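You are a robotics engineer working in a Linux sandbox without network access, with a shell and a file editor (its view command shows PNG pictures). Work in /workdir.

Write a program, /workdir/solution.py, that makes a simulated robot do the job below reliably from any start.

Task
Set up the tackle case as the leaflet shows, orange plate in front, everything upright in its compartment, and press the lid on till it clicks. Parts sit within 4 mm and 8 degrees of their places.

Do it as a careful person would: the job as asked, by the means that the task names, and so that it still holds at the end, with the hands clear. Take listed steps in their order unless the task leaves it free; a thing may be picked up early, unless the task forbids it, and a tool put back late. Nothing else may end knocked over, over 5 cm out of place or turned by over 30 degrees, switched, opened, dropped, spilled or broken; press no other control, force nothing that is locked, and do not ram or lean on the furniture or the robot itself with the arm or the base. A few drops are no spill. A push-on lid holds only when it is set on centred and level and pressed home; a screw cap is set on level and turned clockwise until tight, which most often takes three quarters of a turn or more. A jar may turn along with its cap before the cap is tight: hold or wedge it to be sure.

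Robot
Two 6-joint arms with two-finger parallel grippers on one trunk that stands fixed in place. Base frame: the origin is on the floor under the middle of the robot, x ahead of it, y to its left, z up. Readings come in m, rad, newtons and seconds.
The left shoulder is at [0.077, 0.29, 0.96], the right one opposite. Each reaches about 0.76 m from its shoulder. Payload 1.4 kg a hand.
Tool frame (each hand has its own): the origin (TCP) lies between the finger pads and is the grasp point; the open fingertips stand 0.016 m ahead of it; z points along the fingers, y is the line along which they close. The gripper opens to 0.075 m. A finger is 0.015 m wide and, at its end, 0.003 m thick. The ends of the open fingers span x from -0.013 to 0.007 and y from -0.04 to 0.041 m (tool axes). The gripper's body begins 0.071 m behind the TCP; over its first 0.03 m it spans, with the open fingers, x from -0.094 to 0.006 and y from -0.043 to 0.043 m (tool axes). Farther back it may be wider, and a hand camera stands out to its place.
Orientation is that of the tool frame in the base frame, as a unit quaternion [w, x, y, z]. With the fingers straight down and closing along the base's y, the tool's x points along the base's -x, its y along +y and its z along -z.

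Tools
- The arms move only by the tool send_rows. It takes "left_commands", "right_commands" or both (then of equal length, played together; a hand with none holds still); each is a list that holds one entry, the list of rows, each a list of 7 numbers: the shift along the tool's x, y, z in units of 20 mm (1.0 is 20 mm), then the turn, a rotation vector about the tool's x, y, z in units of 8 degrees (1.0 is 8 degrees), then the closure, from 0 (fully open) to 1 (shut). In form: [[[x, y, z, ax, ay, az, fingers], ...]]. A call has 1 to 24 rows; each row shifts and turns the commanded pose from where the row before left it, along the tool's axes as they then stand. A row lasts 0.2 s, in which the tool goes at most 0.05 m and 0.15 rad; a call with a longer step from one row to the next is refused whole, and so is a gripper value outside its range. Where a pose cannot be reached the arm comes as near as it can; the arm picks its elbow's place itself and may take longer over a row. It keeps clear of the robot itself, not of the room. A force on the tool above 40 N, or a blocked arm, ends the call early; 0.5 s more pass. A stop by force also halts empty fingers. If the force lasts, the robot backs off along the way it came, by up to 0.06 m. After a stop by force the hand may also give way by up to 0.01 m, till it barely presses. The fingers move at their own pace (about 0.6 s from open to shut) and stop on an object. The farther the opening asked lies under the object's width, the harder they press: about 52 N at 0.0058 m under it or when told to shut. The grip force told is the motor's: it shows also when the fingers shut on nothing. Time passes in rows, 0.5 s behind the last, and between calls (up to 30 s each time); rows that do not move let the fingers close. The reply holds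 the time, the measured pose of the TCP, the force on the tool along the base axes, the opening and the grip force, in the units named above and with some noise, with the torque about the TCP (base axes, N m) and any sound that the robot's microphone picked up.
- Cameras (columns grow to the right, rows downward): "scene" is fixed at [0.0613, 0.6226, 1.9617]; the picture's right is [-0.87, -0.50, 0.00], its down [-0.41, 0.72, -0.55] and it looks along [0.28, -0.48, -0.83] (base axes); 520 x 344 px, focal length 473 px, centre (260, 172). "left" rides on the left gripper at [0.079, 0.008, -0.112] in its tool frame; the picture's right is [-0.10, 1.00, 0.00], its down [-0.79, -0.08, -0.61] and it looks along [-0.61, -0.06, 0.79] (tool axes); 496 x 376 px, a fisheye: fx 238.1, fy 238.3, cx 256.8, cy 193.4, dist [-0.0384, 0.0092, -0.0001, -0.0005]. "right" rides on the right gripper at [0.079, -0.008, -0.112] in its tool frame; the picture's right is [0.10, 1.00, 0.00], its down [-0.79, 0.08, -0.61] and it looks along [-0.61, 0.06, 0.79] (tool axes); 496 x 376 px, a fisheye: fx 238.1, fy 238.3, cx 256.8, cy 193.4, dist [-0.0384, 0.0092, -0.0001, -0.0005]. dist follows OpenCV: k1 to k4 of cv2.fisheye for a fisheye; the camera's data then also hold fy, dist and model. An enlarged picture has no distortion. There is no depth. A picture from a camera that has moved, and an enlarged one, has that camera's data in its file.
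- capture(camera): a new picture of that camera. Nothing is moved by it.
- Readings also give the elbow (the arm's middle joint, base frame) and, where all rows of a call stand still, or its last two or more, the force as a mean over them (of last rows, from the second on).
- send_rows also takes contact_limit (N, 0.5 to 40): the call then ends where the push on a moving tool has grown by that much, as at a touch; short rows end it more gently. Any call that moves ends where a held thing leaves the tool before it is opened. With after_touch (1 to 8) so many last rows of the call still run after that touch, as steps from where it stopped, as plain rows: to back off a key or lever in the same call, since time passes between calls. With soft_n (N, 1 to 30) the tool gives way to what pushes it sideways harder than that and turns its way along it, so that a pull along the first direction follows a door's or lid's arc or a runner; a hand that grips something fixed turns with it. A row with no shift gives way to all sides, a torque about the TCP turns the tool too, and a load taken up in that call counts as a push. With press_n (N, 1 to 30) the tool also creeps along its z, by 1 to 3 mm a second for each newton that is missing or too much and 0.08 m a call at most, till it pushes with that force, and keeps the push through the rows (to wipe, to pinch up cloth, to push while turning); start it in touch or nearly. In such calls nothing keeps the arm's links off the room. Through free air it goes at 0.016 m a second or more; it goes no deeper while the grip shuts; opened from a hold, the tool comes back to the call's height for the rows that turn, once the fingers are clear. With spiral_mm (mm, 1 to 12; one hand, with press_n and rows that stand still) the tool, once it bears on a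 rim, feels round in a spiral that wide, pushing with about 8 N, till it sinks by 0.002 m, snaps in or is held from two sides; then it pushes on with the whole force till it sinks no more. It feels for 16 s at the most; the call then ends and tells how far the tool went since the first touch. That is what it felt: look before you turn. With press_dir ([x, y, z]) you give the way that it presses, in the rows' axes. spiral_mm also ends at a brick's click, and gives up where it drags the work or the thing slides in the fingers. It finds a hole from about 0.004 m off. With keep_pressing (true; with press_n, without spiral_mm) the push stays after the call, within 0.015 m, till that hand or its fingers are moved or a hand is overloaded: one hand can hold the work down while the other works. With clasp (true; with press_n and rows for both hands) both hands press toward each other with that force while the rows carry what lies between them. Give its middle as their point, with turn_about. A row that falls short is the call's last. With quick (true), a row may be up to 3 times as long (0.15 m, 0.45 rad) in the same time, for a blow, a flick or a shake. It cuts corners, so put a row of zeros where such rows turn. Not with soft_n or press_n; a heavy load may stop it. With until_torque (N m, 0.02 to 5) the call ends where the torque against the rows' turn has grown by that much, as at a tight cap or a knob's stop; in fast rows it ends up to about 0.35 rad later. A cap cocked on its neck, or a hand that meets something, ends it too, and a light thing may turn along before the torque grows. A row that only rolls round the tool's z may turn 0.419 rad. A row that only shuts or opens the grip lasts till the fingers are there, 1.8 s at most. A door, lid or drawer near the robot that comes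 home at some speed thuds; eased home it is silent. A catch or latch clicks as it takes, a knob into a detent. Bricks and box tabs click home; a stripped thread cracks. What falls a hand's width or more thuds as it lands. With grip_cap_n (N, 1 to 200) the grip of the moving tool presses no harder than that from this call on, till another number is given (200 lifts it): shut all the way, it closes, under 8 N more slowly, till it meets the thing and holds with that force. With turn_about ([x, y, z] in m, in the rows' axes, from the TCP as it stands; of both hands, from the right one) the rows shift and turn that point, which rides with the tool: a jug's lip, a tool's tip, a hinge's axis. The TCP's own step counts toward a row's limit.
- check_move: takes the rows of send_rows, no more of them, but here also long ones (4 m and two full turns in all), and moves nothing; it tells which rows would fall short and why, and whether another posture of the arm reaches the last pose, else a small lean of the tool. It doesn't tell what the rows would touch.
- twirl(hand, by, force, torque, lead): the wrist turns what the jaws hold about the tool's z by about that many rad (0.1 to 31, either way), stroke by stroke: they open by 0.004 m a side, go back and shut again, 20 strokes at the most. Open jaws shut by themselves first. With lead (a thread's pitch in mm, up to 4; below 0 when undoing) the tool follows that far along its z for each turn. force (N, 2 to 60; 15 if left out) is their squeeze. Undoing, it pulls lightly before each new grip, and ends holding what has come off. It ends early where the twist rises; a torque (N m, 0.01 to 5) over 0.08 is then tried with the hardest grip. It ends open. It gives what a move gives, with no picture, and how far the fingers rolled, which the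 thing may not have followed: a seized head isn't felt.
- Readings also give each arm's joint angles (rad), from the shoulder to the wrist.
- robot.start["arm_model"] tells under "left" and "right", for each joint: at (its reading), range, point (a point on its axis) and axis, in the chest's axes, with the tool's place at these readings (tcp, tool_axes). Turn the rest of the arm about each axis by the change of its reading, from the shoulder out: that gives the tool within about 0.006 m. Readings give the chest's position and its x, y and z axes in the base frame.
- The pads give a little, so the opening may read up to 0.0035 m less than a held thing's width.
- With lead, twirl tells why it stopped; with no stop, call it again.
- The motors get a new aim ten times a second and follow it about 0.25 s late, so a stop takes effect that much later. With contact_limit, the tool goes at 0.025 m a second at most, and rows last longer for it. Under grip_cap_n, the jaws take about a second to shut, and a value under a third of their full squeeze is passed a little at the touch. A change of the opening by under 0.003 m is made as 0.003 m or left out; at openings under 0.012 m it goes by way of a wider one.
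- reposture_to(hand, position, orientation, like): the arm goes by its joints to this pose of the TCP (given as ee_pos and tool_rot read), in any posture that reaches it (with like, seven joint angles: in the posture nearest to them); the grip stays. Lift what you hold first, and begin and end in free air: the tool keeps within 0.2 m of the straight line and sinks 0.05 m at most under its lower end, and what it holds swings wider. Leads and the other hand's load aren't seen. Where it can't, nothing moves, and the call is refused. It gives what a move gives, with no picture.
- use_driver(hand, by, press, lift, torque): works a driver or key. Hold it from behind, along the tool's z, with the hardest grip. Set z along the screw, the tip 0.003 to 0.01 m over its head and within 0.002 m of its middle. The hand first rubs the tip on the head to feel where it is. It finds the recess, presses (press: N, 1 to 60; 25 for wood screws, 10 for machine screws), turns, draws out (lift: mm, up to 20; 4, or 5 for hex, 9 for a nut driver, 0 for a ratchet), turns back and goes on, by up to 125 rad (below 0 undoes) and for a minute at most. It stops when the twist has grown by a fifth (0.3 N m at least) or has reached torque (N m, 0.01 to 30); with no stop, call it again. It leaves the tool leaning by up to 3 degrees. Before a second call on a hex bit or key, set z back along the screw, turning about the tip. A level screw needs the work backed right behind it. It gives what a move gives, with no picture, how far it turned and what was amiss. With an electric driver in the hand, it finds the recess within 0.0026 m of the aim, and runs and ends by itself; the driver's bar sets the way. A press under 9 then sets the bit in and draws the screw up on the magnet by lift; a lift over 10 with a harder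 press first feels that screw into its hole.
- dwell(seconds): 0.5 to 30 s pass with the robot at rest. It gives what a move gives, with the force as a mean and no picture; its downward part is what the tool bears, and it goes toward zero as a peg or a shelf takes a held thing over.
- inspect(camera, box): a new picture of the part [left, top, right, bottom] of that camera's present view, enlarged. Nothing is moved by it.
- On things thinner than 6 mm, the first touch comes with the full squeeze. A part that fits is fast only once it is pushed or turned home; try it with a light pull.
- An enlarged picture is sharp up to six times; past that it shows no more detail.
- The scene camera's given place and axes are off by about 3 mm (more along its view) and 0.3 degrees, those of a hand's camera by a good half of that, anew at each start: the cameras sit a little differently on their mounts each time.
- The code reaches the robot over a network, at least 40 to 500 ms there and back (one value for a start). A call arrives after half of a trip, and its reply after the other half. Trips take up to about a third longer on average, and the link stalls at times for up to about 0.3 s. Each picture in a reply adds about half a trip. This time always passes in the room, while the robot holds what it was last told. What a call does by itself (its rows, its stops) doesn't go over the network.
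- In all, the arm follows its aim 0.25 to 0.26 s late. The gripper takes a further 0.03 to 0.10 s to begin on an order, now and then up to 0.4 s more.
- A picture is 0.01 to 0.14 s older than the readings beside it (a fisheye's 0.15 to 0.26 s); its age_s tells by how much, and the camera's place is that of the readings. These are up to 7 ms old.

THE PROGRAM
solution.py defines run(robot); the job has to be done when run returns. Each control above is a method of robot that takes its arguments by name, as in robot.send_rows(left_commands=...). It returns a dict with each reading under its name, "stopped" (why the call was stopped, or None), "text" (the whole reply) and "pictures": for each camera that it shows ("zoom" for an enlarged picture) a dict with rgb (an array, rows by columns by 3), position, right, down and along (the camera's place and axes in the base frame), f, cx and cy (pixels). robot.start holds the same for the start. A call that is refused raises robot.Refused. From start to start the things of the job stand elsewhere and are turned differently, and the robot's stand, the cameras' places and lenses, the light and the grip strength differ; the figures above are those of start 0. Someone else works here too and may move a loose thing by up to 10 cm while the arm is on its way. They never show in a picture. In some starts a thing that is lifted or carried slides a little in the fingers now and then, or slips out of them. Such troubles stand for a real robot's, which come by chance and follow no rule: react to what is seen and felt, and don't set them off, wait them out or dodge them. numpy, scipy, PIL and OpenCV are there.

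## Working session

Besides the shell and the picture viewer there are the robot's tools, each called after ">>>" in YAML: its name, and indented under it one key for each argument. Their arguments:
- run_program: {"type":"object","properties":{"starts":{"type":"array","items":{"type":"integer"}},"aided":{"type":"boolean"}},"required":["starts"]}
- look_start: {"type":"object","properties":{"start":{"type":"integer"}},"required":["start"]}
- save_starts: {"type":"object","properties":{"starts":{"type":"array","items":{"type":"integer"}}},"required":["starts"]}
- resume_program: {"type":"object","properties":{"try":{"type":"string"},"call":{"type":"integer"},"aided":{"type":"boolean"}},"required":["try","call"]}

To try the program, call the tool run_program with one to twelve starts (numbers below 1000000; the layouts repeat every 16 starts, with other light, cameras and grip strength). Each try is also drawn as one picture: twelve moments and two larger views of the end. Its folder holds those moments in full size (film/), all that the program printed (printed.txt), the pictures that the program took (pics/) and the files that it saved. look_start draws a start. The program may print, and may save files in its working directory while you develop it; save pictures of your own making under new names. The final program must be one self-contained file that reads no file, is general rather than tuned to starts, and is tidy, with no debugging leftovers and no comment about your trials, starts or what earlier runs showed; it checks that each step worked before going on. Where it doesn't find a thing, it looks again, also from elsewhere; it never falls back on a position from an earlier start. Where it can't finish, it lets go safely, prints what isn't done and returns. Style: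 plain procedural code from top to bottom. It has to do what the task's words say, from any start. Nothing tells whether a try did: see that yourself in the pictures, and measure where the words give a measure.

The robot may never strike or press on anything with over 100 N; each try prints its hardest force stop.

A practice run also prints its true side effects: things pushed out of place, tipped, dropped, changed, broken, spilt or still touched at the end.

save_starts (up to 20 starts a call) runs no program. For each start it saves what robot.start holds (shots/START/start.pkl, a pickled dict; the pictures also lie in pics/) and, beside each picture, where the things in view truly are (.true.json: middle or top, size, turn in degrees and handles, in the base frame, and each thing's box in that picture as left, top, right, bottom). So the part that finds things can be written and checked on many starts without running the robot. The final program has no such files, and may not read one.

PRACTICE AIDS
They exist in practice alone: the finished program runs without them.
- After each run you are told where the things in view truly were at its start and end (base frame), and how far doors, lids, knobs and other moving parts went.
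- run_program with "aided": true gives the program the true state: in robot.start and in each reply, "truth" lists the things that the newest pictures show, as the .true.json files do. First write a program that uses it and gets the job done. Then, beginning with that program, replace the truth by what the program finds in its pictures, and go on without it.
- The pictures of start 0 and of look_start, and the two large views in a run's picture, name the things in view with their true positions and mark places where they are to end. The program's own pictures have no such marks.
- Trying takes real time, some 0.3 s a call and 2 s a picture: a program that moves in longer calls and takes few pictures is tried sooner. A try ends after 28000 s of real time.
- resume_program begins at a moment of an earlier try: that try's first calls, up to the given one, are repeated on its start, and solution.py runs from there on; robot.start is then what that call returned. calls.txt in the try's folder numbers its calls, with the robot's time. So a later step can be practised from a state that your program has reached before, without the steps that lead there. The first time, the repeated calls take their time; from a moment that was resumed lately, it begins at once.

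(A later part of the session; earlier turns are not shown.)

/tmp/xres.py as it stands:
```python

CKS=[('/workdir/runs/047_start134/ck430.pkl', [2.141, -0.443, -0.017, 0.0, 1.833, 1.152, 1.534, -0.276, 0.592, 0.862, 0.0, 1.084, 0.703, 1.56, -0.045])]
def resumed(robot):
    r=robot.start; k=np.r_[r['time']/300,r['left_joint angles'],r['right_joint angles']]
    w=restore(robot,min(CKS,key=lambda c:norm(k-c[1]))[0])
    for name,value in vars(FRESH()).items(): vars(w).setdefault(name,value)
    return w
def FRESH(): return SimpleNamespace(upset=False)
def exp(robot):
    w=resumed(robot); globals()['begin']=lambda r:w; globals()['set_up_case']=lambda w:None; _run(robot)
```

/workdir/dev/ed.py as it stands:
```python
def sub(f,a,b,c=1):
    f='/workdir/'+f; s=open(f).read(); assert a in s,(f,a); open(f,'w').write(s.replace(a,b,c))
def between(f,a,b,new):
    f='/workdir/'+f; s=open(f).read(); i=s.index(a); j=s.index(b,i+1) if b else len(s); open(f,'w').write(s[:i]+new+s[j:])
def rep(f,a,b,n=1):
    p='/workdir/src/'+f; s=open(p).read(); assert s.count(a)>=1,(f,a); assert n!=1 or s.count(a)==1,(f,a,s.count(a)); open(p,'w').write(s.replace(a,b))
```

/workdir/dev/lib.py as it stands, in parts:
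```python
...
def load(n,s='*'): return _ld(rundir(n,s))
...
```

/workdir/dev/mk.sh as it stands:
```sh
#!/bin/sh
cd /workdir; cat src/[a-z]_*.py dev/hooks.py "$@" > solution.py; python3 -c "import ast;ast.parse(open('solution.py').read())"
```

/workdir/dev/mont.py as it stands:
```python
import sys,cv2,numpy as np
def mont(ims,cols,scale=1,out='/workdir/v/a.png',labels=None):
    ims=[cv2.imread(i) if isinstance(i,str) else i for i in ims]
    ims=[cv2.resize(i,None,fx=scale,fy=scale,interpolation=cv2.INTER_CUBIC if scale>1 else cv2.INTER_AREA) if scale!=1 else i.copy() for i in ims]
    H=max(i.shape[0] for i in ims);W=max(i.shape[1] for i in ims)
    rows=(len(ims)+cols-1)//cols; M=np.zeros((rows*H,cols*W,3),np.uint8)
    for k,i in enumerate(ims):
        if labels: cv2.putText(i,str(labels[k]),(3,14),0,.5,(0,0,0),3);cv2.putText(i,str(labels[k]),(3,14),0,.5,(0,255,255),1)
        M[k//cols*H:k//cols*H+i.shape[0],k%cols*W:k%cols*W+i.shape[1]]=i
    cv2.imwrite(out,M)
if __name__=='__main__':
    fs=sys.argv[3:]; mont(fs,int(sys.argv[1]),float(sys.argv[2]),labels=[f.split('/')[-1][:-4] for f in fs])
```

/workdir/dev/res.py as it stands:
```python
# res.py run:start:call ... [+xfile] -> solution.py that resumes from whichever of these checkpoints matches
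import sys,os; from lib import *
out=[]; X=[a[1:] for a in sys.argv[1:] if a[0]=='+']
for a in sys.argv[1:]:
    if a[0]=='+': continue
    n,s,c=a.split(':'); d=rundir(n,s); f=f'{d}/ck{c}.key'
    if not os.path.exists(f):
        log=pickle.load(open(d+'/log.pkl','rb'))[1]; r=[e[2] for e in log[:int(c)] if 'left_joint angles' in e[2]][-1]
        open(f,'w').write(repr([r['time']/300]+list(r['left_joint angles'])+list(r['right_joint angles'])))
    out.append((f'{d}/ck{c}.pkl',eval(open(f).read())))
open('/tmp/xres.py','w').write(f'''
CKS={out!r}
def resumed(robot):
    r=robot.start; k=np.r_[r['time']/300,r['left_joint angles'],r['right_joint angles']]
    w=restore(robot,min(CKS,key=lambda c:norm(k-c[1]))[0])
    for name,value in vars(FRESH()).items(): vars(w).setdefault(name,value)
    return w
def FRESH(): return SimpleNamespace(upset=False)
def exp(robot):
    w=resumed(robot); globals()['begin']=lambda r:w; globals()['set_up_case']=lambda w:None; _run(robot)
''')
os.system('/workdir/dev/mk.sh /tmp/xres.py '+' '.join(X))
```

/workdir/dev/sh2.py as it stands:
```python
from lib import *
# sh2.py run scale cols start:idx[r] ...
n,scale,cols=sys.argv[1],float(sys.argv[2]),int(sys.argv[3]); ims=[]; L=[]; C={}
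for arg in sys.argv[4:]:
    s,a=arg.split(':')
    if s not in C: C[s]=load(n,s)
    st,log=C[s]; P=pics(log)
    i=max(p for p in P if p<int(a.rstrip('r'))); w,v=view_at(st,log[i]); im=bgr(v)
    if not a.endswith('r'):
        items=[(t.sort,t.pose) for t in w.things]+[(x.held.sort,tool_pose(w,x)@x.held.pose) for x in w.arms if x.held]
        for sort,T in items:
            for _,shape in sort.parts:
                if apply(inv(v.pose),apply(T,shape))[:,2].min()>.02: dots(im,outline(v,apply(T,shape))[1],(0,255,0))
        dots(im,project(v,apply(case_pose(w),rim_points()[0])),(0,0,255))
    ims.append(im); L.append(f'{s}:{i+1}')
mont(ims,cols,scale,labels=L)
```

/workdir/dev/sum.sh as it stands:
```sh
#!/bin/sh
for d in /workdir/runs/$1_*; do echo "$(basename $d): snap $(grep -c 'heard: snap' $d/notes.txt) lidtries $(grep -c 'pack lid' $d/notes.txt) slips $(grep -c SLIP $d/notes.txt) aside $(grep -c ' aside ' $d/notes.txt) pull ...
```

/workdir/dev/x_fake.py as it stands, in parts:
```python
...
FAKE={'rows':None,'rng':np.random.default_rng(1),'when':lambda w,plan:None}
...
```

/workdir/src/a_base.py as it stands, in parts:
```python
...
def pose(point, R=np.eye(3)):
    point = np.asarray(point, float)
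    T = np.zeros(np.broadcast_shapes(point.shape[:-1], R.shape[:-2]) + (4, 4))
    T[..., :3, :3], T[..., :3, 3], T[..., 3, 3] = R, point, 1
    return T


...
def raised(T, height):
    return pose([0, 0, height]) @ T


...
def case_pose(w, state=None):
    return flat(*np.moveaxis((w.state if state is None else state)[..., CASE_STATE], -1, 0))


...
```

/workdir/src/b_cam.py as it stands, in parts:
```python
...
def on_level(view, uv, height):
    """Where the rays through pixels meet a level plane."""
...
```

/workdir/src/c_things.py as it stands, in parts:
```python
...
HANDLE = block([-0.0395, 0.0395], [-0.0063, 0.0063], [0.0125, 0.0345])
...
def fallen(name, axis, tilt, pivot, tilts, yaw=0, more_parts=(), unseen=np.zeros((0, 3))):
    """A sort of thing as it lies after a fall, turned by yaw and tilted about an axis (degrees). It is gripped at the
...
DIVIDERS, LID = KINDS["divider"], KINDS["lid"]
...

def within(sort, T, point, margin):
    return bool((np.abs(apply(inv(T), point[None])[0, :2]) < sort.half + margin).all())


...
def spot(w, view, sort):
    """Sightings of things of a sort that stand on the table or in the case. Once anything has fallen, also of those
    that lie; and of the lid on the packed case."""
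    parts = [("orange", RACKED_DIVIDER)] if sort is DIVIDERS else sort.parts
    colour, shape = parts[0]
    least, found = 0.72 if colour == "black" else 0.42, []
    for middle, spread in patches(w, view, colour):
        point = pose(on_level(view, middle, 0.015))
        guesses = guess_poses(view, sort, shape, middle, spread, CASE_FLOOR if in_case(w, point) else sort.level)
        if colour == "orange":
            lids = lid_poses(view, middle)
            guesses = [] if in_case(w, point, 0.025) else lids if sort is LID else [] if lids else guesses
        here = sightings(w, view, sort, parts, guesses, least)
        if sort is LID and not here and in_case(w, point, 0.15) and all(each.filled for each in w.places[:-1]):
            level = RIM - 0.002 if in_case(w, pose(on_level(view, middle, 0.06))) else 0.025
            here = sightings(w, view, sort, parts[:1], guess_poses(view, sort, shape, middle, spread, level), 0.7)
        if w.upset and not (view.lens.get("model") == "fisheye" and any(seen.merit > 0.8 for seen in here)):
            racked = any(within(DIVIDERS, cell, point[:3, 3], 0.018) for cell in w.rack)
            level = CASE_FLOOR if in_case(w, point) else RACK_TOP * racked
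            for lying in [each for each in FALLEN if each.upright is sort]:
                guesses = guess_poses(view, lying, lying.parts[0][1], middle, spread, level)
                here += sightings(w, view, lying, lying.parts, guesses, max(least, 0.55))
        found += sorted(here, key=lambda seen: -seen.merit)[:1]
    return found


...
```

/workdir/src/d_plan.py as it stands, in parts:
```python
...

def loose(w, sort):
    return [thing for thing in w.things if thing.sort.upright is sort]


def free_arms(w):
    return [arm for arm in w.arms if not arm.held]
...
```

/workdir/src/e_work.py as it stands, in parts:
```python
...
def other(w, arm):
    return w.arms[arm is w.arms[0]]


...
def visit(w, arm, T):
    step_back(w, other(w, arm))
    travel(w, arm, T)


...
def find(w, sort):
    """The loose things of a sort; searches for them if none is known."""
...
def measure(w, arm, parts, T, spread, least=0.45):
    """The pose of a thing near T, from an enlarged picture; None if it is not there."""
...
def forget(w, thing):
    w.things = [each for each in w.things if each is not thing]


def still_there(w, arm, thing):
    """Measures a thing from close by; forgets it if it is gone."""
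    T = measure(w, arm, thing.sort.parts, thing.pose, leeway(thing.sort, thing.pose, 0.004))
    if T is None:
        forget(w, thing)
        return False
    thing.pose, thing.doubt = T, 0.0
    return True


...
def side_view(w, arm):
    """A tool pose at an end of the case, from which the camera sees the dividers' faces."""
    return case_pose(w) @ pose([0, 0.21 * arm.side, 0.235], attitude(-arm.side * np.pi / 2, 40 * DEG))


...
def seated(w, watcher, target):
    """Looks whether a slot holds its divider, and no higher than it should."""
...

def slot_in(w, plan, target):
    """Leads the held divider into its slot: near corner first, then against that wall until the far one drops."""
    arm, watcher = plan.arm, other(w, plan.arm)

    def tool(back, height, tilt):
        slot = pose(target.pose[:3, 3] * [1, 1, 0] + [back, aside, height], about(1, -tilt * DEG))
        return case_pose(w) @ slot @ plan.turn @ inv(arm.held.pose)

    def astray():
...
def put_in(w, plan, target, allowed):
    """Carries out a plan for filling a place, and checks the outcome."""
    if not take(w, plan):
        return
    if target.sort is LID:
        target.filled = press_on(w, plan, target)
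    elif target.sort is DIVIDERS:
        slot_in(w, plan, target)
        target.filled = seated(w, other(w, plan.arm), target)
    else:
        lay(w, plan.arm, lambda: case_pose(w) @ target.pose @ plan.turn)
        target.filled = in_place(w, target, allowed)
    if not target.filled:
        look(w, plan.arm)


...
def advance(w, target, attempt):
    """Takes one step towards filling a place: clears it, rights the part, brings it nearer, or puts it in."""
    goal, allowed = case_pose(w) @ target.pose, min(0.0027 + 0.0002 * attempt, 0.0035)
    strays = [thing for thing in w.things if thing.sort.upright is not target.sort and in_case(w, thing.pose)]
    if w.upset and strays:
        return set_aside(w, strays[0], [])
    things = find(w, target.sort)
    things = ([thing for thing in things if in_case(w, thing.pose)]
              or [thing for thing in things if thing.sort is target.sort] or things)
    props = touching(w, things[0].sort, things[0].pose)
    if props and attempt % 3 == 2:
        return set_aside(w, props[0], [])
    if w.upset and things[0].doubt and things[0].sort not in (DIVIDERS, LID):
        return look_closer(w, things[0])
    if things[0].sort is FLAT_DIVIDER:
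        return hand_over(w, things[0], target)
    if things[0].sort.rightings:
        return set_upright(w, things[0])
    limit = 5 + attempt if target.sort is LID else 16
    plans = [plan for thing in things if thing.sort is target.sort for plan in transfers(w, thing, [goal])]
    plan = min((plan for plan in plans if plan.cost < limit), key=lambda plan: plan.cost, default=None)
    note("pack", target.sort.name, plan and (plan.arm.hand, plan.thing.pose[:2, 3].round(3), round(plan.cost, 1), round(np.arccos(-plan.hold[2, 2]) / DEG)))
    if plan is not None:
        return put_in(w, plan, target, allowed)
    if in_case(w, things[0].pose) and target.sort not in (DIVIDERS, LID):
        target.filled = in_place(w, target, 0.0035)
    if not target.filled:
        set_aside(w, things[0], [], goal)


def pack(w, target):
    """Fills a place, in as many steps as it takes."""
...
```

>>> resume_program:
  try: "047_start134"
  call: 430
  aided: true

```text
start 134: the program ran to its end; ended at 1168 s after 264 calls; force stops 0; side effects: none; picture: runs/048_start134/film.png
truly, at the start (base frame, m): tackle case middle [0.544, -0.104, 0.761], turned -90.0 degrees; divider middle [0.345, -0.329, 0.766], turned -84.0 degrees; divider middle [0.348, -0.365, 0.766], turned -84.0 degrees; divider middle [0.352, -0.401, 0.766], turned -84.0 degrees; divider middle [0.356, -0.437, 0.766], turned -84.0 degrees; divider middle [0.359, -0.472, 0.766], turned -84.0 degrees; divider middle [0.363, -0.508, 0.766], turned -84.0 degrees; gold jigging lure middle [0.581, 0.333, 0.748], turned 44.0 degrees; teal jigging lure middle [0.399, -0.065, 0.748], turned 83.0 degrees; green bait pot middle [0.59, 0.155, 0.752], turned -113.0 degrees; blue line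 spool middle [0.414, 0.18, 0.749], turned 137.0 degrees; blue line spool middle [0.31, -0.238, 0.749], turned 169.0 degrees; black bait pot middle [0.406, -0.179, 0.752], turned -73.0 degrees; red bobber middle [0.366, 0.11, 0.757], turned -96.0 degrees; yellow bobber middle [0.393, 0.042, 0.757], turned -89.0 degrees; pink depth weight middle [0.734, 0.142, 0.755], turned -55.0 degrees
truly, at the end (base frame, m): tackle case middle [0.449, -0.07, 0.761], turned -90.0 degrees; divider middle [0.39, -0.139, 0.762], turned -90.0 degrees; divider middle [0.389, -0.071, 0.762], turned -90.0 degrees; divider middle [0.389, -0.002, 0.762], turned -90.0 degrees; divider middle [0.451, -0.139, 0.762], turned -90.0 degrees; divider middle [0.45, -0.002, 0.762], turned -90.0 degrees; divider middle [0.511, -0.07, 0.762], turned -90.0 degrees; gold jigging lure middle [0.51, -0.001, 0.752], turned -90.0 degrees; teal jigging lure middle [0.47, -0.349, 0.751], turned -94.0 degrees; green bait pot middle [0.59, 0.155, 0.752], turned -113.0 degrees; blue line spool middle [0.414, 0.18, 0.749], turned 137.0 degrees; blue line spool middle [0.31, -0.238, 0.749], turned 169.0 degrees; black bait pot middle [0.39, -0.643, 0.752], turned -87.0 degrees; red bobber middle [0.366, 0.11, 0.757], turned -96.0 degrees; yellow bobber middle [0.419, 0.346, 0.757], turned -44.0 degrees; pink depth weight middle [0.734, 0.142, 0.755], turned -55.0 degrees
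Stopped: the teal lure could not be put in its place. Not in place: teal lure, green pot, spool, spool, black pot, red bobber, yellow bobber, pink weight, purple weight, lid
```

```bash
cd /workdir; cat > dev/n.sh <<'E'
#!/bin/sh
# n.sh run start [pattern]
grep -E "^[0-9]+ (${3:-right|closer|pack|aside|handover|STOP|CK|SLIP|TEXT|pull|stand|stroke|MOVED})" /workdir/runs/$1_start$2/notes.txt | sed 's/np.float64//g; s/array//g' | cut -c1-120
E
chmod +x dev/n.sh; dev/n.sh 048 134 . | head -50; dev/n.sh 048 134 | tail -8;  cd dev; python3 sh2.py 48 0.7 3 134:14r 134:60r 134:70 134:90r 134:250 134:264
```

```text
0 CK 430
8 pack teal lure ('right', ([ 0.466, -0.342]), (2.3), 0)
13 measure 0.15 0.87 0.4
22 pack teal lure ('right', ([ 0.466, -0.342]), (2.2), 0)
27 measure 0.12 0.88 0.4
36 aside black pot [ 0.452 -0.31 ] ('right', ([ 0.39 , -0.646]), (0.1))
40 measure 0.9 1 0.99
43 measure 0.94 1 1
46 sunk [-1.6  1.4 -1.  -2.6 -4.2  1. ]
47 width 0.0377
52 measure 1 0.71 1
52 grip [ 0.966  0.29  -0.65   0.619  0.068  0.505]
58 laid [-0.5  1.2  0.7 -1.7  2.6 -3.5]
61 up 0.057 [ -5.   -0.1 -15.9]
63 pack teal lure ('right', ([ 0.466, -0.343]), (1.5), 20)
69 measure 0.25 0.83 0.54
73 pack teal lure ('right', ([ 0.473, -0.35 ]), (1.4), 15)
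78 measure 0.24 0.82 0.81
83 pack teal lure ('right', ([ 0.473, -0.35 ]), (1.4), 15)
88 measure 0.27 0.82 0.83
93 pack teal lure ('right', ([ 0.473, -0.35 ]), (2.0), 15)
98 measure 0.17 0.83 0.53
103 pack teal lure ('right', ([ 0.473, -0.35 ]), (2.1), 20)
108 measure 0.2 0.82 0.51
113 pack teal lure ('right', ([ 0.473, -0.349]), (1.2), 15)
118 measure 0.23 0.83 0.81
123 pack teal lure ('right', ([ 0.473, -0.35 ]), (1.4), 20)
128 measure 0.26 0.82 0.78
133 pack teal lure ('right', ([ 0.473, -0.349]), (2.9), 0)
138 measure 0.21 0.84 0.51
143 pack teal lure ('right', ([ 0.473, -0.35 ]), (2.3), 20)
148 measure 0.24 0.82 0.81
153 pack teal lure ('right', ([ 0.473, -0.349]), (2.0), 10)
158 measure 0.2 0.83 0.52
163 pack teal lure ('right', ([ 0.473, -0.35 ]), (1.7), 10)
168 measure 0.26 0.83 0.82
173 pack teal lure ('right', ([ 0.473, -0.349]), (1.6), 20)
178 measure 0.26 0.82 0.8
183 pack teal lure ('right', ([ 0.473, -0.349]), (1.9), 10)
188 measure 0.22 0.83 0.51
193 pack teal lure ('right', ([ 0.473, -0.349]), (1.7), 10)
198 measure 0.18 0.83 0.52
203 pack teal lure ('right', ([ 0.473, -0.35 ]), (2.5), 10)
208 measure 0.16 0.84 0.53
213 pack teal lure ('right', ([ 0.473, -0.349]), (2.7), 0)
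218 measure 0.2 0.88 0.72
223 pack teal lure ('right', ([ 0.473, -0.349]), (2.7), 20)
227 measure 0.25 0.83 0.53
231 pack teal lure ('right', ([ 0.473, -0.349]), (2.4), 15)
236 measure 0.27 0.82 0.83
193 pack teal lure ('right', ([ 0.473, -0.349]), (1.7), 10)
203 pack teal lure ('right', ([ 0.473, -0.35 ]), (2.5), 10)
213 pack teal lure ('right', ([ 0.473, -0.349]), (2.7), 0)
223 pack teal lure ('right', ([ 0.473, -0.349]), (2.7), 20)
231 pack teal lure ('right', ([ 0.473, -0.349]), (2.4), 15)
241 pack teal lure ('right', ([ 0.473, -0.349]), (1.9), 10)
251 pack teal lure ('right', ([ 0.473, -0.35 ]), (2.7), 0)
259 pack teal lure ('right', ([ 0.474, -0.35 ]), (2.1), 15)
```

View /workdir/v/a.png

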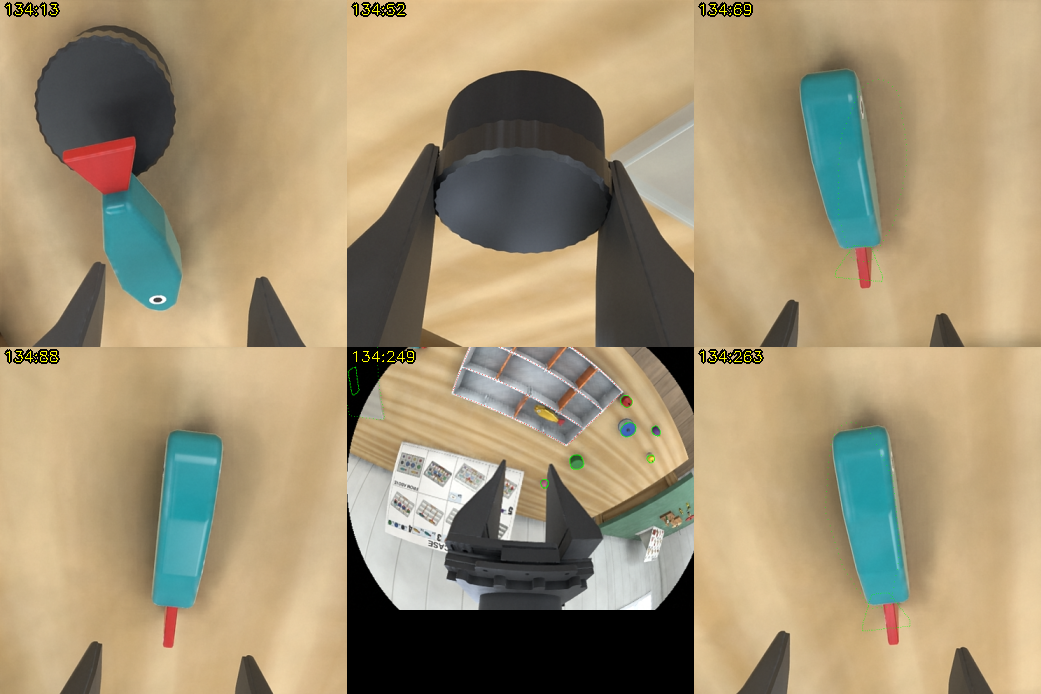

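```bash
cd /workdir; cat > /tmp/e2.py <<'E'
import sys; sys.path.insert(0,'/workdir/dev')
from ed import *
rep('e_work.py','''    """Measures a thing from close by; forgets it if it is gone."""''','''    """Measures a thing from close by; forgets it if it is not there. After several attempts, it may have fallen."""''')
rep('e_work.py','''    if T is None:
        forget(w, thing)
        return False''','''    if T is None:
        forget(w, thing)
        w.upset |= w.restless > 0.8
        return False''')
E
python3 /tmp/e2.py; python3 dev/res.py 47:134:430
```

```text
(no output)
```

>>> resume_program:
  try: "047_start134"
  call: 430
  aided: true

```text
start 134: the program ran to its end; ended at 1659 s after 633 calls; force stops 0; side effects: none; picture: runs/049_start134/film.png
truly, at the start (base frame, m): tackle case middle [0.544, -0.104, 0.761], turned -90.0 degrees; divider middle [0.345, -0.329, 0.766], turned -84.0 degrees; divider middle [0.348, -0.365, 0.766], turned -84.0 degrees; divider middle [0.352, -0.401, 0.766], turned -84.0 degrees; divider middle [0.356, -0.437, 0.766], turned -84.0 degrees; divider middle [0.359, -0.472, 0.766], turned -84.0 degrees; divider middle [0.363, -0.508, 0.766], turned -84.0 degrees; gold jigging lure middle [0.581, 0.333, 0.748], turned 44.0 degrees; teal jigging lure middle [0.399, -0.065, 0.748], turned 83.0 degrees; green bait pot middle [0.59, 0.155, 0.752], turned -113.0 degrees; blue line spool middle [0.414, 0.18, 0.749], turned 137.0 degrees; blue line spool middle [0.31, -0.238, 0.749], turned 169.0 degrees; black bait pot middle [0.406, -0.179, 0.752], turned -73.0 degrees; red bobber middle [0.366, 0.11, 0.757], turned -96.0 degrees; yellow bobber middle [0.393, 0.042, 0.757], turned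 -89.0 degrees; pink depth weight middle [0.734, 0.142, 0.755], turned -55.0 degrees
truly, at the end (base frame, m): tackle case middle [0.45, -0.069, 0.761], turned -90.0 degrees; divider middle [0.391, -0.138, 0.762], turned -90.0 degrees; divider middle [0.391, -0.07, 0.762], turned -90.0 degrees; divider middle [0.391, -0.001, 0.762], turned -90.0 degrees; divider middle [0.452, -0.138, 0.762], turned -90.0 degrees; divider middle [0.452, -0.001, 0.762], turned -90.0 degrees; divider middle [0.512, -0.069, 0.762], turned -90.0 degrees; gold jigging lure middle [0.512, -0.001, 0.752], turned -90.0 degrees; teal jigging lure middle [0.513, -0.138, 0.752], turned -88.0 degrees; green bait pot middle [0.452, 0.034, 0.756], turned -113.0 degrees; blue line spool middle [0.453, -0.037, 0.753], turned 152.0 degrees; blue line spool middle [0.453, -0.101, 0.753], turned 63.0 degrees; black bait pot middle [0.452, -0.173, 0.756], turned 35.0 degrees; red bobber middle [0.391, 0.034, 0.761], turned -21.0 degrees; yellow bobber middle [0.391, -0.034, 0.761], turned -29.0 degrees; pink depth weight middle [0.391, -0.103, 0.759], turned -26.0 degrees
```

```bash
cd /workdir; dev/n.sh 049 134 | head -50; dev/sum.sh 049
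```

```text
0 CK 430
8 pack teal lure ('right', ([ 0.465, -0.342]), (2.3), 0)
22 pack teal lure ('right', ([ 0.465, -0.342]), (2.3), 0)
36 aside black pot [ 0.452 -0.31 ] ('right', ([ 0.39 , -0.646]), (0.1))
63 pack teal lure ('right', ([ 0.465, -0.342]), (1.6), 10)
76 closer [('teal lure at 90, 0', (0.82))]
76 right teal lure at 90, 0 [ 0.47  -0.357] -101 None
76 right teal lure at 90, 0 [ 0.47  -0.357] -101 ('right', ([ 0.549, -0.367]), (5.3), 46)
108 closer [('teal lure', (0.94))]
108 pack teal lure ('right', ([ 0.544, -0.38 ]), (1.3), 10)
138 CK 568
142 closer [('green pot', (0.99))]
142 pack green pot ('left', ([0.592, 0.154]), (1.8), 20)
175 CK 605
178 closer [('spool', (0.87)), ('spool', (0.87))]
182 closer [('spool', (0.87)), ('spool', (0.86))]
182 pack spool ('left', ([0.416, 0.179]), (2.3), 20)
214 CK 644
214 pack spool ('right', ([ 0.31 , -0.239]), (2.5), 20)
253 CK 683
257 closer [('black pot', (0.99))]
257 pack black pot ('right', ([ 0.39 , -0.647]), (1.0), 15)
287 CK 717
291 closer [('red bobber', (0.97))]
291 pack red bobber ('left', ([0.368, 0.11 ]), (0.2), 20)
320 CK 750
323 closer [('yellow bobber', (0.98))]
323 pack yellow bobber ('left', ([0.421, 0.345]), (0.2), 20)
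354 CK 784
358 closer [('pink weight', (0.85))]
358 pack pink weight None
358 aside pink weight [0.735 0.14 ] ('left', ([0.42 , 0.194]), (3.1))
389 closer [('pink weight', (0.92))]
389 pack pink weight ('left', ([0.418, 0.195]), (0.4), 20)
429 CK 859
433 closer [('purple weight', (0.79))]
433 pack purple weight ('left', ([0.353, 0.265]), (3.8), 30)
445 STOP stopped in row 6 (left hand): the held thing left the tool; the commanded pose is now the measured one
446 SLIP [0.354 0.261 0.07 ]
456 closer [('purple weight', (0.82))]
456 pack purple weight ('left', ([0.355, 0.258]), (4.0), 30)
497 closer [('purple weight', (0.79))]
497 pack purple weight ('right', ([ 0.388, -0.172]), (1.0), 25)
531 CK 961
565 pack lid ('right', ([ 0.595, -0.554]), (2.4), 25)
598 pack lid ('right', ([ 0.455, -0.064]), (0.1), 10)
622 TEXT heard: snap
631 CK 1061
049_start134: snap 1 lidtries 2 slips 1 aside 2 pull 0 packs 17 stops 1 moved 0 heard:       1 heard: snap 
```

```bash
cd /workdir; dev/n.sh 049 134 . | awk '$1>=456 && $1<535 || $1>=565'
```

```text
456 closer [('purple weight', (0.82))]
456 pack purple weight ('left', ([0.355, 0.258]), (4.0), 30)
461 measure 0.75 1 0.99
464 measure 0.67 1 1
467 sunk [ 0.2 -0.5  0.1  7.3 -2.   0.2]
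468 width 0.0241
473 measure 0.91 0.61 1
473 grip [ 1.3  0.2 -0.4  0.6 -2.6  2.5]
479 laid [-0.2  0.9  0.6  2.3  2.   3.6]
480 wedged 0.034 0.0329
483 up 0.034 [ -6.2  -0.9 -13.2]
490 measure 0.88 1 0.96
490 in place purple weight [-2.6  2.7 -0.4  0.  -0.   0. ] [-0.1 69.8 -0.   0. ]
493 measure 0.95 1 0.96
493 in place purple weight [-2.5  2.4 -0.4  0.  -0.  -0. ] [-0.1 69.8 -0.   0. ]
497 closer [('purple weight', (0.79))]
497 pack purple weight ('right', ([ 0.388, -0.172]), (1.0), 25)
502 measure 0.71 0.47 0.94
505 measure 0.58 0.38 0.94
508 sunk [ 0.9 -0.7 -0.2  9.4  9.2  7.2]
509 width 0.0237
514 measure 0.88 0.6 1
514 grip [ 2.4  0.5 -0.3  2.3 -0.9  0.8]
520 laid [-1.5 -0.9 -0.5 -1.   4.6  1.3]
524 laid [0.2 0.1 0.5 2.1 0.5 1. ]
527 up 0.044 [-10.    1.4 -18. ]
531 measure 0.87 1 0.96
531 in place purple weight [-1.2 -0.5 -0.7  0.  -0.   0. ] [ 0. 70. -0.  0.]
531 CK 961
534 measure 0.97 0.87 0.95
534 in place gold lure [-0.411 -0.677 -0.778  0.    -0.     0.886] [ 0.  -0.4 -0.3  0. ]
565 measure 0.9 1 0.96
565 in place purple weight [-1.1 -0.4 -0.5  0.  -0.   0. ] [ 0. 70. -0.  0.]
565 pack lid ('right', ([ 0.595, -0.554]), (2.4), 25)
569 measure 1 0.77 1
572 measure 0.99 0.75 0.98
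575 sunk [-0.3 -0.2 -0.8  1.3  0.9  1.2]
576 width 0.0152
581 measure 0.85 0.56 0.84
581 grip [-0.9  1.3 -2.   0.  -0.  24. ]
586 over [ 1.4  0.5 15.1 -1.5 -2.1 -3.1]
588 over [ 1.1  0.4 14.3  0.4 -4.5 -2. ]
589 lid [ 0.7  0.2  7.5 -3.6  3.  -2.2]
590 lid [ 0.6  0.3  7.3  3.1 -6.5 -2.3]
591 pressed [  0.9   0.4   5.4   6.3 -12.8  -2.3]
592 pressed [ 1.   1.4  3.4 16.7 -8.6 -2.1]
593 pressed [  2.9   5.    3.8  64.8 -10.8 -20.1]
596 up 0.034 [-1.1  0.5 -4.3]
598 pack lid ('right', ([ 0.455, -0.064]), (0.1), 10)
602 measure 0.99 0.72 0.99
605 measure 0.99 0.77 0.99
608 sunk [-1.  -1.8 -2.4  3.9 -5.7  2.9]
609 width 0.0137
614 measure 0.97 0.46 0.94
614 grip [ 0.3  0.4 -0.3  0.1  0.1  2.4]
619 over [-0.9 -0.2 14.4  2.9 -1.3 -3.9]
620 lid [-1.  -0.3  6.3 -1.3  5.2 -3.4]
621 lid [-1.1 -0.3  0.3 -4.2 10.6 -3.4]
622 pressed [ 0.   0.1 -2.7 -5.6  6.5 -2.5]
622 TEXT heard: snap
623 pressed [ -0.6  -0.1  -5.8 -10.2  11.1  -1.6]
626 up 0.034 [-0.4 -0.9 -2.1]
631 CK 1061
```

```bash
cd /workdir; cat dev/x_fake.py; cat dev/x_drop.py; ls runs/047_start131/ck* runs/047_start133/ck* | tr '\n' ' '
```

```text
# fake slips: FAKE['rows'] rows after it is armed, the holding hand opens a little and shuts again
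FAKE={'rows':None,'rng':np.random.default_rng(1),'when':lambda w,plan:None}
def _send_rows(s,**k):
    f=Tap.__getattr__(s,'send_rows'); w=s.w; arm=next((a for a in w.arms if a.held and a.hand+'_commands' in k),None)
    if arm is None or FAKE['rows'] is None: return f(**k)
    key=arm.hand+'_commands'; rows=k[key][0]; n=FAKE['rows']
    if n>=len(rows): FAKE['rows']-=len(rows); return f(**k)
    FAKE['rows']=None; c=1-(arm.width+.012)/FULL_OPENING
    rows=rows[:n]+[r[:6]+[c] for r in (rows[n:]+[[0]*7]*3)[:3]]
    if len(rows)>24: f(**{key:[rows[:10]]}); rows=rows[10:]
    f(**{key:[rows]}); r=dict(f(**{key:[[[0]*6+[1]]*5]})); r['stopped']='fake'; FAKE['last']=(arm.held.sort,tool_pose(w,arm)@arm.held.pose); return r
Tap.send_rows=_send_rows
_take=take; _let_go=let_go
def take(w,plan):
    FAKE['rows']=FAKE['when'](w,plan); return _take(w,plan)
def let_go(w,arm,width):
    FAKE['rows']=None; return _let_go(w,arm,width)
def fallen_truth(w):
    sort,T=FAKE['last']; ts=[t for t in w.robot.truth if all(x in t['name'] for x in sort.name.split())]
    return min(ts,key=lambda t:norm(t['centre'][:2]-T[:2,3])-.2*(t['tilt']>5)*(t['centre'] not in FAKE.setdefault('old',[])),default=None)

def exp(robot):
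    w=begin(robot); set_up_case(w); checkpoint(w); rng=np.random.default_rng(int(w.state[54]*1e6)); mode=MODE
    for target in w.places[:-1]:
        if target.sort is DIVIDERS and not mode: FAKE['when']=lambda w,p:None; pack(w,target); continue
        if target.sort is not DIVIDERS and mode: break
        for n in range(3):
            FAKE['when']=lambda w,p:int(rng.integers(3,42)); FAKE.pop('last',None)
            goal=case_pose(w)@target.pose; things=loose(w,target.sort)
            plans=[p for t in things for p in transfers(w,t,[goal])]
            if not plans: break
            careful(put_in,w,min(plans,key=lambda p:p.cost),target,.0035)
            if target.filled: break
            if 'last' not in FAKE: continue
            t=fallen_truth(w)
            if t is None: note('DROP',target.sort.name,'no truth'); break
            c=np.array(t['centre'])-[0,0,.74]; arm=overlook(w,c[:2],.11,0); snap(w,arm); snap(w,arm,c,.045); FAKE['old'].append(t['centre'])
            note('DROP',target.sort.name,'from',FAKE['last'][1][:3,3],'to',c,'yaw',t['yaw'],'tilt',t['tilt'],'case',(inv(case_pose(w))@pose(c))[:2,3])
            if t['tilt']>8: break

MODE=1
runs/047_start131/ck167.pkl runs/047_start131/ck202.pkl runs/047_start131/ck235.pkl runs/047_start131/ck268.pkl runs/047_start131/ck303.pkl runs/047_start131/ck336.pkl runs/047_start131/ck369.pkl runs/047_start131/ck435.pkl runs/047_start131/ck465.pkl runs/047_start131/ck495.pkl runs/047_start131/ck534.pkl runs/047_start131/ck566.pkl runs/047_start131/ck595.pkl runs/047_start131/ck626.pkl runs/047_start131/ck657.pkl runs/047_start131/ck726.pkl runs/047_start131/ck760.pkl runs/047_start131/ck811.pkl runs/047_start133/ck133.pkl runs/047_start133/ck173.pkl runs/047_start133/ck219.pkl runs/047_start133/ck253.pkl runs/047_start133/ck286.pkl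 runs/047_start133/ck319.pkl runs/047_start133/ck352.pkl runs/047_start133/ck414.pkl runs/047_start133/ck449.pkl runs/047_start133/ck479.pkl runs/047_start133/ck512.pkl runs/047_start133/ck543.pkl runs/047_start133/ck575.pkl runs/047_start133/ck614.pkl runs/047_start133/ck651.pkl runs/047_start133/ck682.pkl runs/047_start133/ck718.pkl runs/047_start133/ck750.pkl 
```

```bash
cd /workdir; cat > dev/x_div.py <<'E'
def fill_case(w):
    once=[ROWS[len([p for p in w.places if p.filled])]]
    FAKE['when']=lambda w,p: once.pop() if once else None
    pack(w,next(p for p in w.places if not p.filled))
ROWS={5:22,4:30,3:16,2:24}
E
python3 dev/res.py 47:131:336 47:133:286 +dev/x_fake.py +dev/x_div.py
```

```text
(no output)
```

>>> resume_program:
  try: "047_start131"
  call: 336
  aided: true

```text
start 131: the program ran to its end; ended at 938 s after 160 calls; force stops 0; side effects: none; picture: runs/050_start131/film.png
truly, at the start (base frame, m): tackle case middle [0.569, -0.124, 0.761], turned -87.0 degrees; divider middle [0.337, -0.305, 0.766], turned -76.0 degrees; divider middle [0.346, -0.34, 0.766], turned -76.0 degrees; divider middle [0.355, -0.375, 0.766], turned -76.0 degrees; divider middle [0.364, -0.41, 0.766], turned -76.0 degrees; divider middle [0.372, -0.445, 0.766], turned -76.0 degrees; divider middle [0.381, -0.48, 0.766], turned -76.0 degrees; gold jigging lure middle [0.404, -0.073, 0.748], turned 125.0 degrees; teal jigging lure middle [0.347, 0.108, 0.748], turned 177.0 degrees; green bait pot middle [0.424, 0.009, 0.752], turned -102.0 degrees; blue line spool middle [0.551, 0.256, 0.749], turned 94.0 degrees; blue line spool middle [0.412, -0.172, 0.749], turned -170.0 degrees; black bait pot middle [0.311, 0.184, 0.752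], turned -89.0 degrees; red bobber middle [0.617, 0.09, 0.757], turned -150.0 degrees; yellow bobber middle [0.515, 0.127, 0.757], turned -99.0 degrees; pink depth weight middle [0.709, 0.181, 0.755], turned 81.0 degrees
truly, at the end (base frame, m): tackle case middle [0.436, -0.074, 0.761], turned -91.0 degrees; divider middle [0.374, -0.142, 0.791], turned -91.0 degrees; divider middle [0.376, -0.074, 0.762], turned -91.0 degrees; divider middle [0.378, -0.005, 0.762], turned -91.0 degrees; divider middle [0.438, -0.006, 0.762], turned -91.0 degrees; divider middle [0.436, -0.143, 0.762], turned -91.0 degrees; divider middle [0.499, -0.075, 0.762], turned -91.0 degrees; gold jigging lure middle [0.392, 0.326, 0.748], turned -180.0 degrees; teal jigging lure middle [0.347, 0.108, 0.748], turned 177.0 degrees; green bait pot middle [0.426, 0.174, 0.752], turned -87.0 degrees; blue line spool middle [0.551, 0.256, 0.749], turned 94.0 degrees; blue line spool middle [0.392, -0.602, 0.749], turned 134.0 degrees; black bait pot middle [0.311, 0.184, 0.752], turned -89.0 degrees; red bobber middle [0.617, 0.09, 0.757], turned -150.0 degrees; yellow bobber middle [0.515, 0.127, 0.757], turned -99.0 degrees; pink depth weight middle [0.709, 0.181, 0.755], turned 81.0 degrees
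Stopped: the divider could not be put in its place. Not in place: divider, gold lure, teal lure, green pot, spool, spool, black pot, red bobber, yellow bobber, pink weight, purple weight, lid
```

```bash
cd /workdir; dev/n.sh 050 131 . | head -70
```

```text
0 CK 336
0 pack divider ('right', ([ 0.332, -0.302]), (0.4), 15)
4 measure 0.73 1 0.9
7 measure 0.93 1 0.88
10 sunk [ 0.8  0.1  0.7 -4.5  5.1 -3.4]
11 width 0.0014
16 SLIP [ 0.366 -0.142  0.096]
39 closer [('divider at 90, 90', (0.73))]
42 closer []
49 closer [('divider at 90, 90', (0.67)), ('divider at 90, 90', (0.56))]
52 closer [('divider at 90, 90', (0.67))]
55 closer []
62 closer [('divider at 90, 90', (0.73))]
65 closer []
72 closer [('divider at 90, 90', (0.74))]
75 closer []
82 closer [('divider at 90, 90', (0.61))]
85 closer []
99 closer [('divider at 90, 90', (0.74))]
102 closer []
109 closer [('divider at 90, 90', (0.63))]
112 closer []
119 closer [('divider at 90, 90', (0.67))]
122 closer []
136 closer [('divider at 90, 90', (0.69))]
139 closer []
146 closer [('divider at 90, 90', (0.63))]
149 closer []
156 closer [('divider at 90, 90', (0.72))]
159 closer []
```

```bash
cd /workdir/dev; python3 sh2.py 50 0.75 3 131:20 131:24 131:39 131:38r 131:42 131:41r; python3 - <<'E'
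from lib import *
st,log=load(50,131); print([ (t['centre'],t['tilt'],t['yaw']) for t in log[-1][2].get('truth',[]) if t['name']=='divider'][:6])
E
```

```text
[([0.374, -0.142, 0.791], 14, -91.0), ([0.376, -0.074, 0.762], 0, -91.0), ([0.378, -0.005, 0.762], 0, -91.0), ([0.438, -0.006, 0.762], 0, -91.0), ([0.436, -0.143, 0.762], 0, -91.0), ([0.499, -0.075, 0.762], 0, -91.0)]
```

View /workdir/v/a.png

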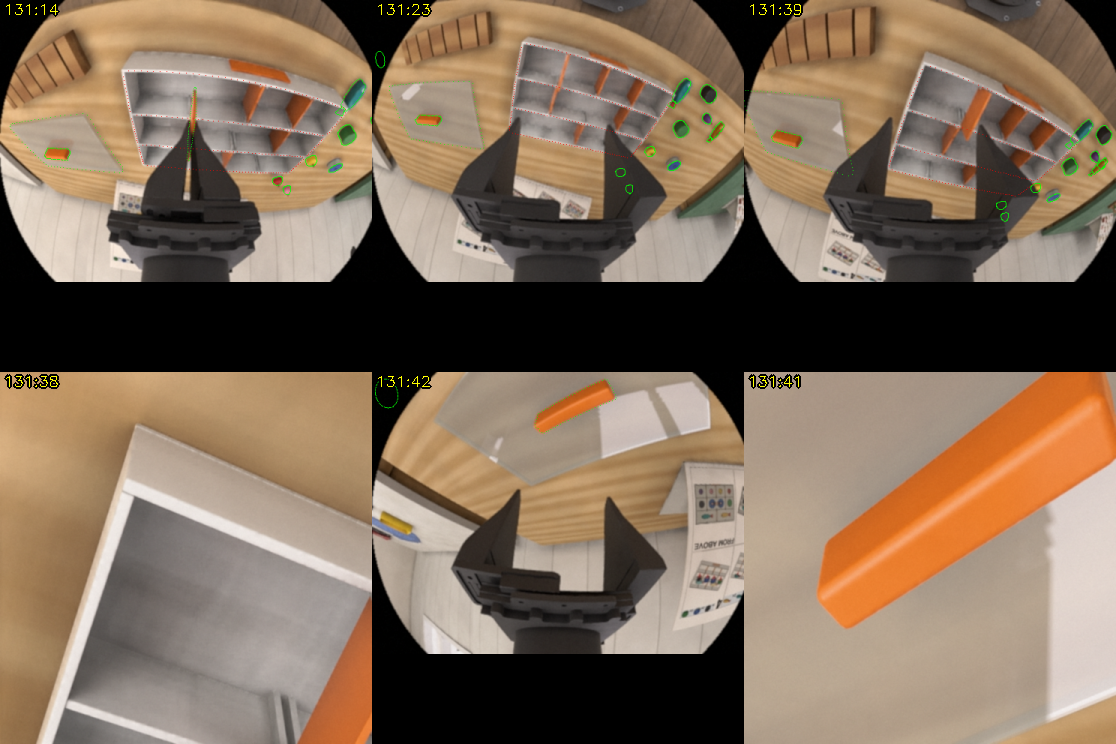

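```bash
cd /workdir; cat > /tmp/e3.py <<'E'
import sys; sys.path.insert(0,'/workdir/dev')
from ed import *
rep('c_things.py','''        point = pose(on_level(view, middle, 0.015))
        guesses = guess''','''        point, higher = pose(on_level(view, middle, 0.015)), on_level(view, middle, HANDLE[:, 2].mean())
        if sort is DIVIDERS and any(within(LID, lid.pose, higher, 0.012) for lid in loose(w, LID)):
            continue
        guesses = guess''')
rep('d_plan.py','''def loose(w, sort):
    return [thing for thing in w.things if thing.sort.upright is sort]


''','')
rep('c_things.py','''def within(sort, T, point, margin):''','''def loose(w, sort):
    return [thing for thing in w.things if thing.sort.upright is sort]


def within(sort, T, point, margin):''')
rep('e_work.py','''def slot_in(w, plan, target):''','''def review_slot(w, target):
    """Looks whether a divider has dropped into a slot. One that sticks out is listed as loose."""
    watcher = w.arms[0]
    visit(w, watcher, side_view(w, watcher))
    target.filled = seated(w, watcher, target)
    for height in () if target.filled else (0.03, 0.012):
        T = measure(w, watcher, DIVIDERS.parts, raised(case_pose(w) @ target.pose, height), [0.005, 0.001, 0.008, 0.03, 0.2, 0.02])
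        if T is not None:
            w.things = [thing for thing in w.things if not within(DIVIDERS, T, thing.pose[:3, 3], 0.03)]
            return w.things.append(SimpleNamespace(sort=DIVIDERS, pose=T, doubt=0.0, merit=1.0))


def slot_in(w, plan, target):''')
rep('e_work.py','''        target.filled = seated(w, other(w, plan.arm), target)
''','''        target.filled = seated(w, other(w, plan.arm), target)
        w.upset |= not target.filled
''')
rep('e_work.py','''    things = find(w, target.sort)
''','''    if w.upset and attempt and target.sort is DIVIDERS:
        review_slot(w, target)
        if target.filled:
            return
    things = find(w, target.sort)
''')
E
python3 /tmp/e3.py; python3 dev/res.py 47:131:336 47:133:286 +dev/x_fake.py +dev/x_div.py
```

```text
(no output)
```

>>> resume_program:
  try: "050_start131"
  call: 336
  aided: true

```text
start 131: the program ran to its end; ended at 651 s after 73 calls; force stops 0; side effects: none; picture: runs/051_start131/film.png
truly, at the start (base frame, m): tackle case middle [0.569, -0.124, 0.761], turned -87.0 degrees; divider middle [0.337, -0.305, 0.766], turned -76.0 degrees; divider middle [0.346, -0.34, 0.766], turned -76.0 degrees; divider middle [0.355, -0.375, 0.766], turned -76.0 degrees; divider middle [0.364, -0.41, 0.766], turned -76.0 degrees; divider middle [0.372, -0.445, 0.766], turned -76.0 degrees; divider middle [0.381, -0.48, 0.766], turned -76.0 degrees; gold jigging lure middle [0.404, -0.073, 0.748], turned 125.0 degrees; teal jigging lure middle [0.347, 0.108, 0.748], turned 177.0 degrees; green bait pot middle [0.424, 0.009, 0.752], turned -102.0 degrees; blue line spool middle [0.551, 0.256, 0.749], turned 94.0 degrees; blue line spool middle [0.412, -0.172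, 0.749], turned -170.0 degrees; black bait pot middle [0.311, 0.184, 0.752], turned -89.0 degrees; red bobber middle [0.617, 0.09, 0.757], turned -150.0 degrees; yellow bobber middle [0.515, 0.127, 0.757], turned -99.0 degrees; pink depth weight middle [0.709, 0.181, 0.755], turned 81.0 degrees
truly, at the end (base frame, m): tackle case middle [0.436, -0.074, 0.761], turned -91.0 degrees; divider middle [0.375, -0.142, 0.762], turned -91.0 degrees; divider middle [0.376, -0.073, 0.762], turned -91.0 degrees; divider middle [0.378, -0.005, 0.762], turned -91.0 degrees; divider middle [0.438, -0.006, 0.762], turned -91.0 degrees; divider middle [0.436, -0.143, 0.762], turned -91.0 degrees; divider middle [0.499, -0.075, 0.762], turned -91.0 degrees; teal jigging lure middle [0.347, 0.108, 0.748], turned 177.0 degrees; green bait pot middle [0.426, 0.174, 0.752], turned -87.0 degrees; blue line spool middle [0.551, 0.256, 0.749], turned 94.0 degrees; blue line spool middle [0.392, -0.602, 0.749], turned 134.0 degrees; black bait pot middle [0.311, 0.184, 0.752], turned -89.0 degrees; red bobber middle [0.617, 0.09, 0.757], turned -150.0 degrees; yellow bobber middle [0.515, 0.127, 0.757], turned -99.0 degrees; pink depth weight middle [0.709, 0.181, 0.755], turned 81.0 degrees; case lid middle [0.558, -0.444, 0.758], turned -83.0 degrees
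```

>>> resume_program:
  try: "047_start133"
  call: 286
  aided: true

```text
start 133: the program ran to its end; ended at 538 s after 40 calls; force stops 0; side effects: none; picture: runs/052_start133/film.png
truly, at the start (base frame, m): tackle case middle [0.55, -0.027, 0.761], turned -93.0 degrees; divider middle [0.37, -0.3, 0.766], turned -90.0 degrees; divider middle [0.37, -0.336, 0.766], turned -90.0 degrees; divider middle [0.37, -0.372, 0.766], turned -90.0 degrees; divider middle [0.37, -0.408, 0.766], turned -90.0 degrees; divider middle [0.37, -0.444, 0.766], turned -90.0 degrees; divider middle [0.37, -0.48, 0.766], turned -90.0 degrees; gold jigging lure middle [0.732, 0.192, 0.748], turned 174.0 degrees; teal jigging lure middle [0.373, 0.132, 0.748], turned -150.0 degrees; green bait pot middle [0.4, 0.018, 0.752], turned -116.0 degrees; blue line spool middle [0.43, 0.358, 0.749], turned -168.0 degrees; blue line spool middle [0.362, -0.198, 0.749], turned -180.0 degrees; black bait pot middle [0.519, 0.335, 0.752], turned -29.0 degrees; red bobber middle [0.308, -0.36, 0.757], turned 5.0 degrees; yellow bobber middle [0.551, 0.241, 0.757], turned -88.0 degrees; pink depth weight middle [0.607, 0.185, 0.755], turned 61.0 degrees
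truly, at the end (base frame, m): tackle case middle [0.443, -0.014, 0.761], turned -90.0 degrees; divider middle [0.371, -0.297, 0.766], turned -91.0 degrees; divider middle [0.383, -0.014, 0.762], turned -90.0 degrees; divider middle [0.384, 0.055, 0.762], turned -90.0 degrees; divider middle [0.445, -0.082, 0.762], turned -90.0 degrees; divider middle [0.506, -0.013, 0.762], turned -90.0 degrees; divider middle [0.445, 0.054, 0.762], turned -90.0 degrees; gold jigging lure middle [0.732, 0.192, 0.748], turned 174.0 degrees; teal jigging lure middle [0.395, 0.184, 0.748], turned -180.0 degrees; green bait pot middle [0.396, 0.243, 0.752], turned -86.0 degrees; blue line spool middle [0.362, -0.198, 0.749], turned -180.0 degrees; black bait pot middle [0.519, 0.335, 0.752], turned -29.0 degrees; red bobber middle [0.308, -0.36, 0.757], turned 5.0 degrees; yellow bobber middle [0.551, 0.241, 0.757], turned -88.0 degrees; pink depth weight middle [0.607, 0.185, 0.755], turned 61.0 degrees; purple depth weight middle [0.482, 0.164, 0.755], turned 97.0 degrees
```

```bash
cd /workdir; ls runs | tail -3; dev/n.sh 051 131 . | head -50;  dev/n.sh 052 133 . | head -50
```

```text
050_start131
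051_start131
052_start133
0 CK 336
0 pack divider ('right', ([ 0.332, -0.302]), (0.4), 15)
4 measure 0.77 1 0.89
7 measure 0.93 1 0.86
10 sunk [ 1.7 -0.6  0.6 -7.3 -1.4 -0.9]
11 width 0.0014
16 SLIP [ 0.365 -0.142  0.096]
30 seated 0.4074 1
31 measure 0.88 1 1
31 pack divider ('right', ([ 0.374, -0.142]), (0.2), 20)
39 measure 1 0.59 0.91
42 measure 0.86 0.84 0.9
45 sunk [ 1.7 -0.2 -0.2  1.7  2.4  1.4]
46 width 0.0014
57 measure 0.95 0.77 1
57 watched [ -0.7  -0.    1.2  -0.  -25.2   0. ]
60 slot [  0.    0.   33.3  -3.1 -46.7  -0.1]
61 slot [ -0.5   0.1  33.1  -3.2 -43.5  -1. ]
62 slot [ -0.4   0.6  23.6  -2.  -13.   -4.2]
64 depth 0.233
67 up 0.016 [ -7.4   0.8 -18. ]
70 seated 1 0
70 CK 406
0 CK 286
0 pack divider ('right', ([ 0.356, -0.333]), (0.2), 15)
4 measure 0.89 1 0.99
4 pack divider ('right', ([ 0.359, -0.33 ]), (0.4), 20)
8 measure 0.86 1 0.99
11 measure 0.92 1 0.99
14 sunk [-0.6 -0.1 -0.6 -0.8 -5.3 -0.7]
15 width 0.0016
24 measure 1 0.8 1
24 watched [ 4.2 -0.  -2.2 -0.   0.3  0. ]
27 slot [  0.5   0.6  34.2   0.  -48.1   3.3]
28 slot [ -0.4   0.4  32.8  -0.5 -44.3   3.9]
29 slot [ -0.5  -0.2  22.2   5.7 -11.4  -3. ]
31 depth -0.4386
34 up 0.016 [ -6.   -0.1 -17.1]
37 seated 1 0
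37 CK 323
```

```bash
cd /workdir; cat > dev/x_div.py <<'E'
def fill_case(w):
    n=ROWS[len([p for p in w.places if p.filled])]
    FAKE['when']=lambda w,p: None if 'last' in FAKE else n
    pack(w,next(p for p in w.places if not p.filled))
ROWS={5:9,4:10,3:16,2:24}
E
python3 dev/res.py 47:131:336 47:133:319 +dev/x_fake.py +dev/x_div.py
```

```text
(no output)
```

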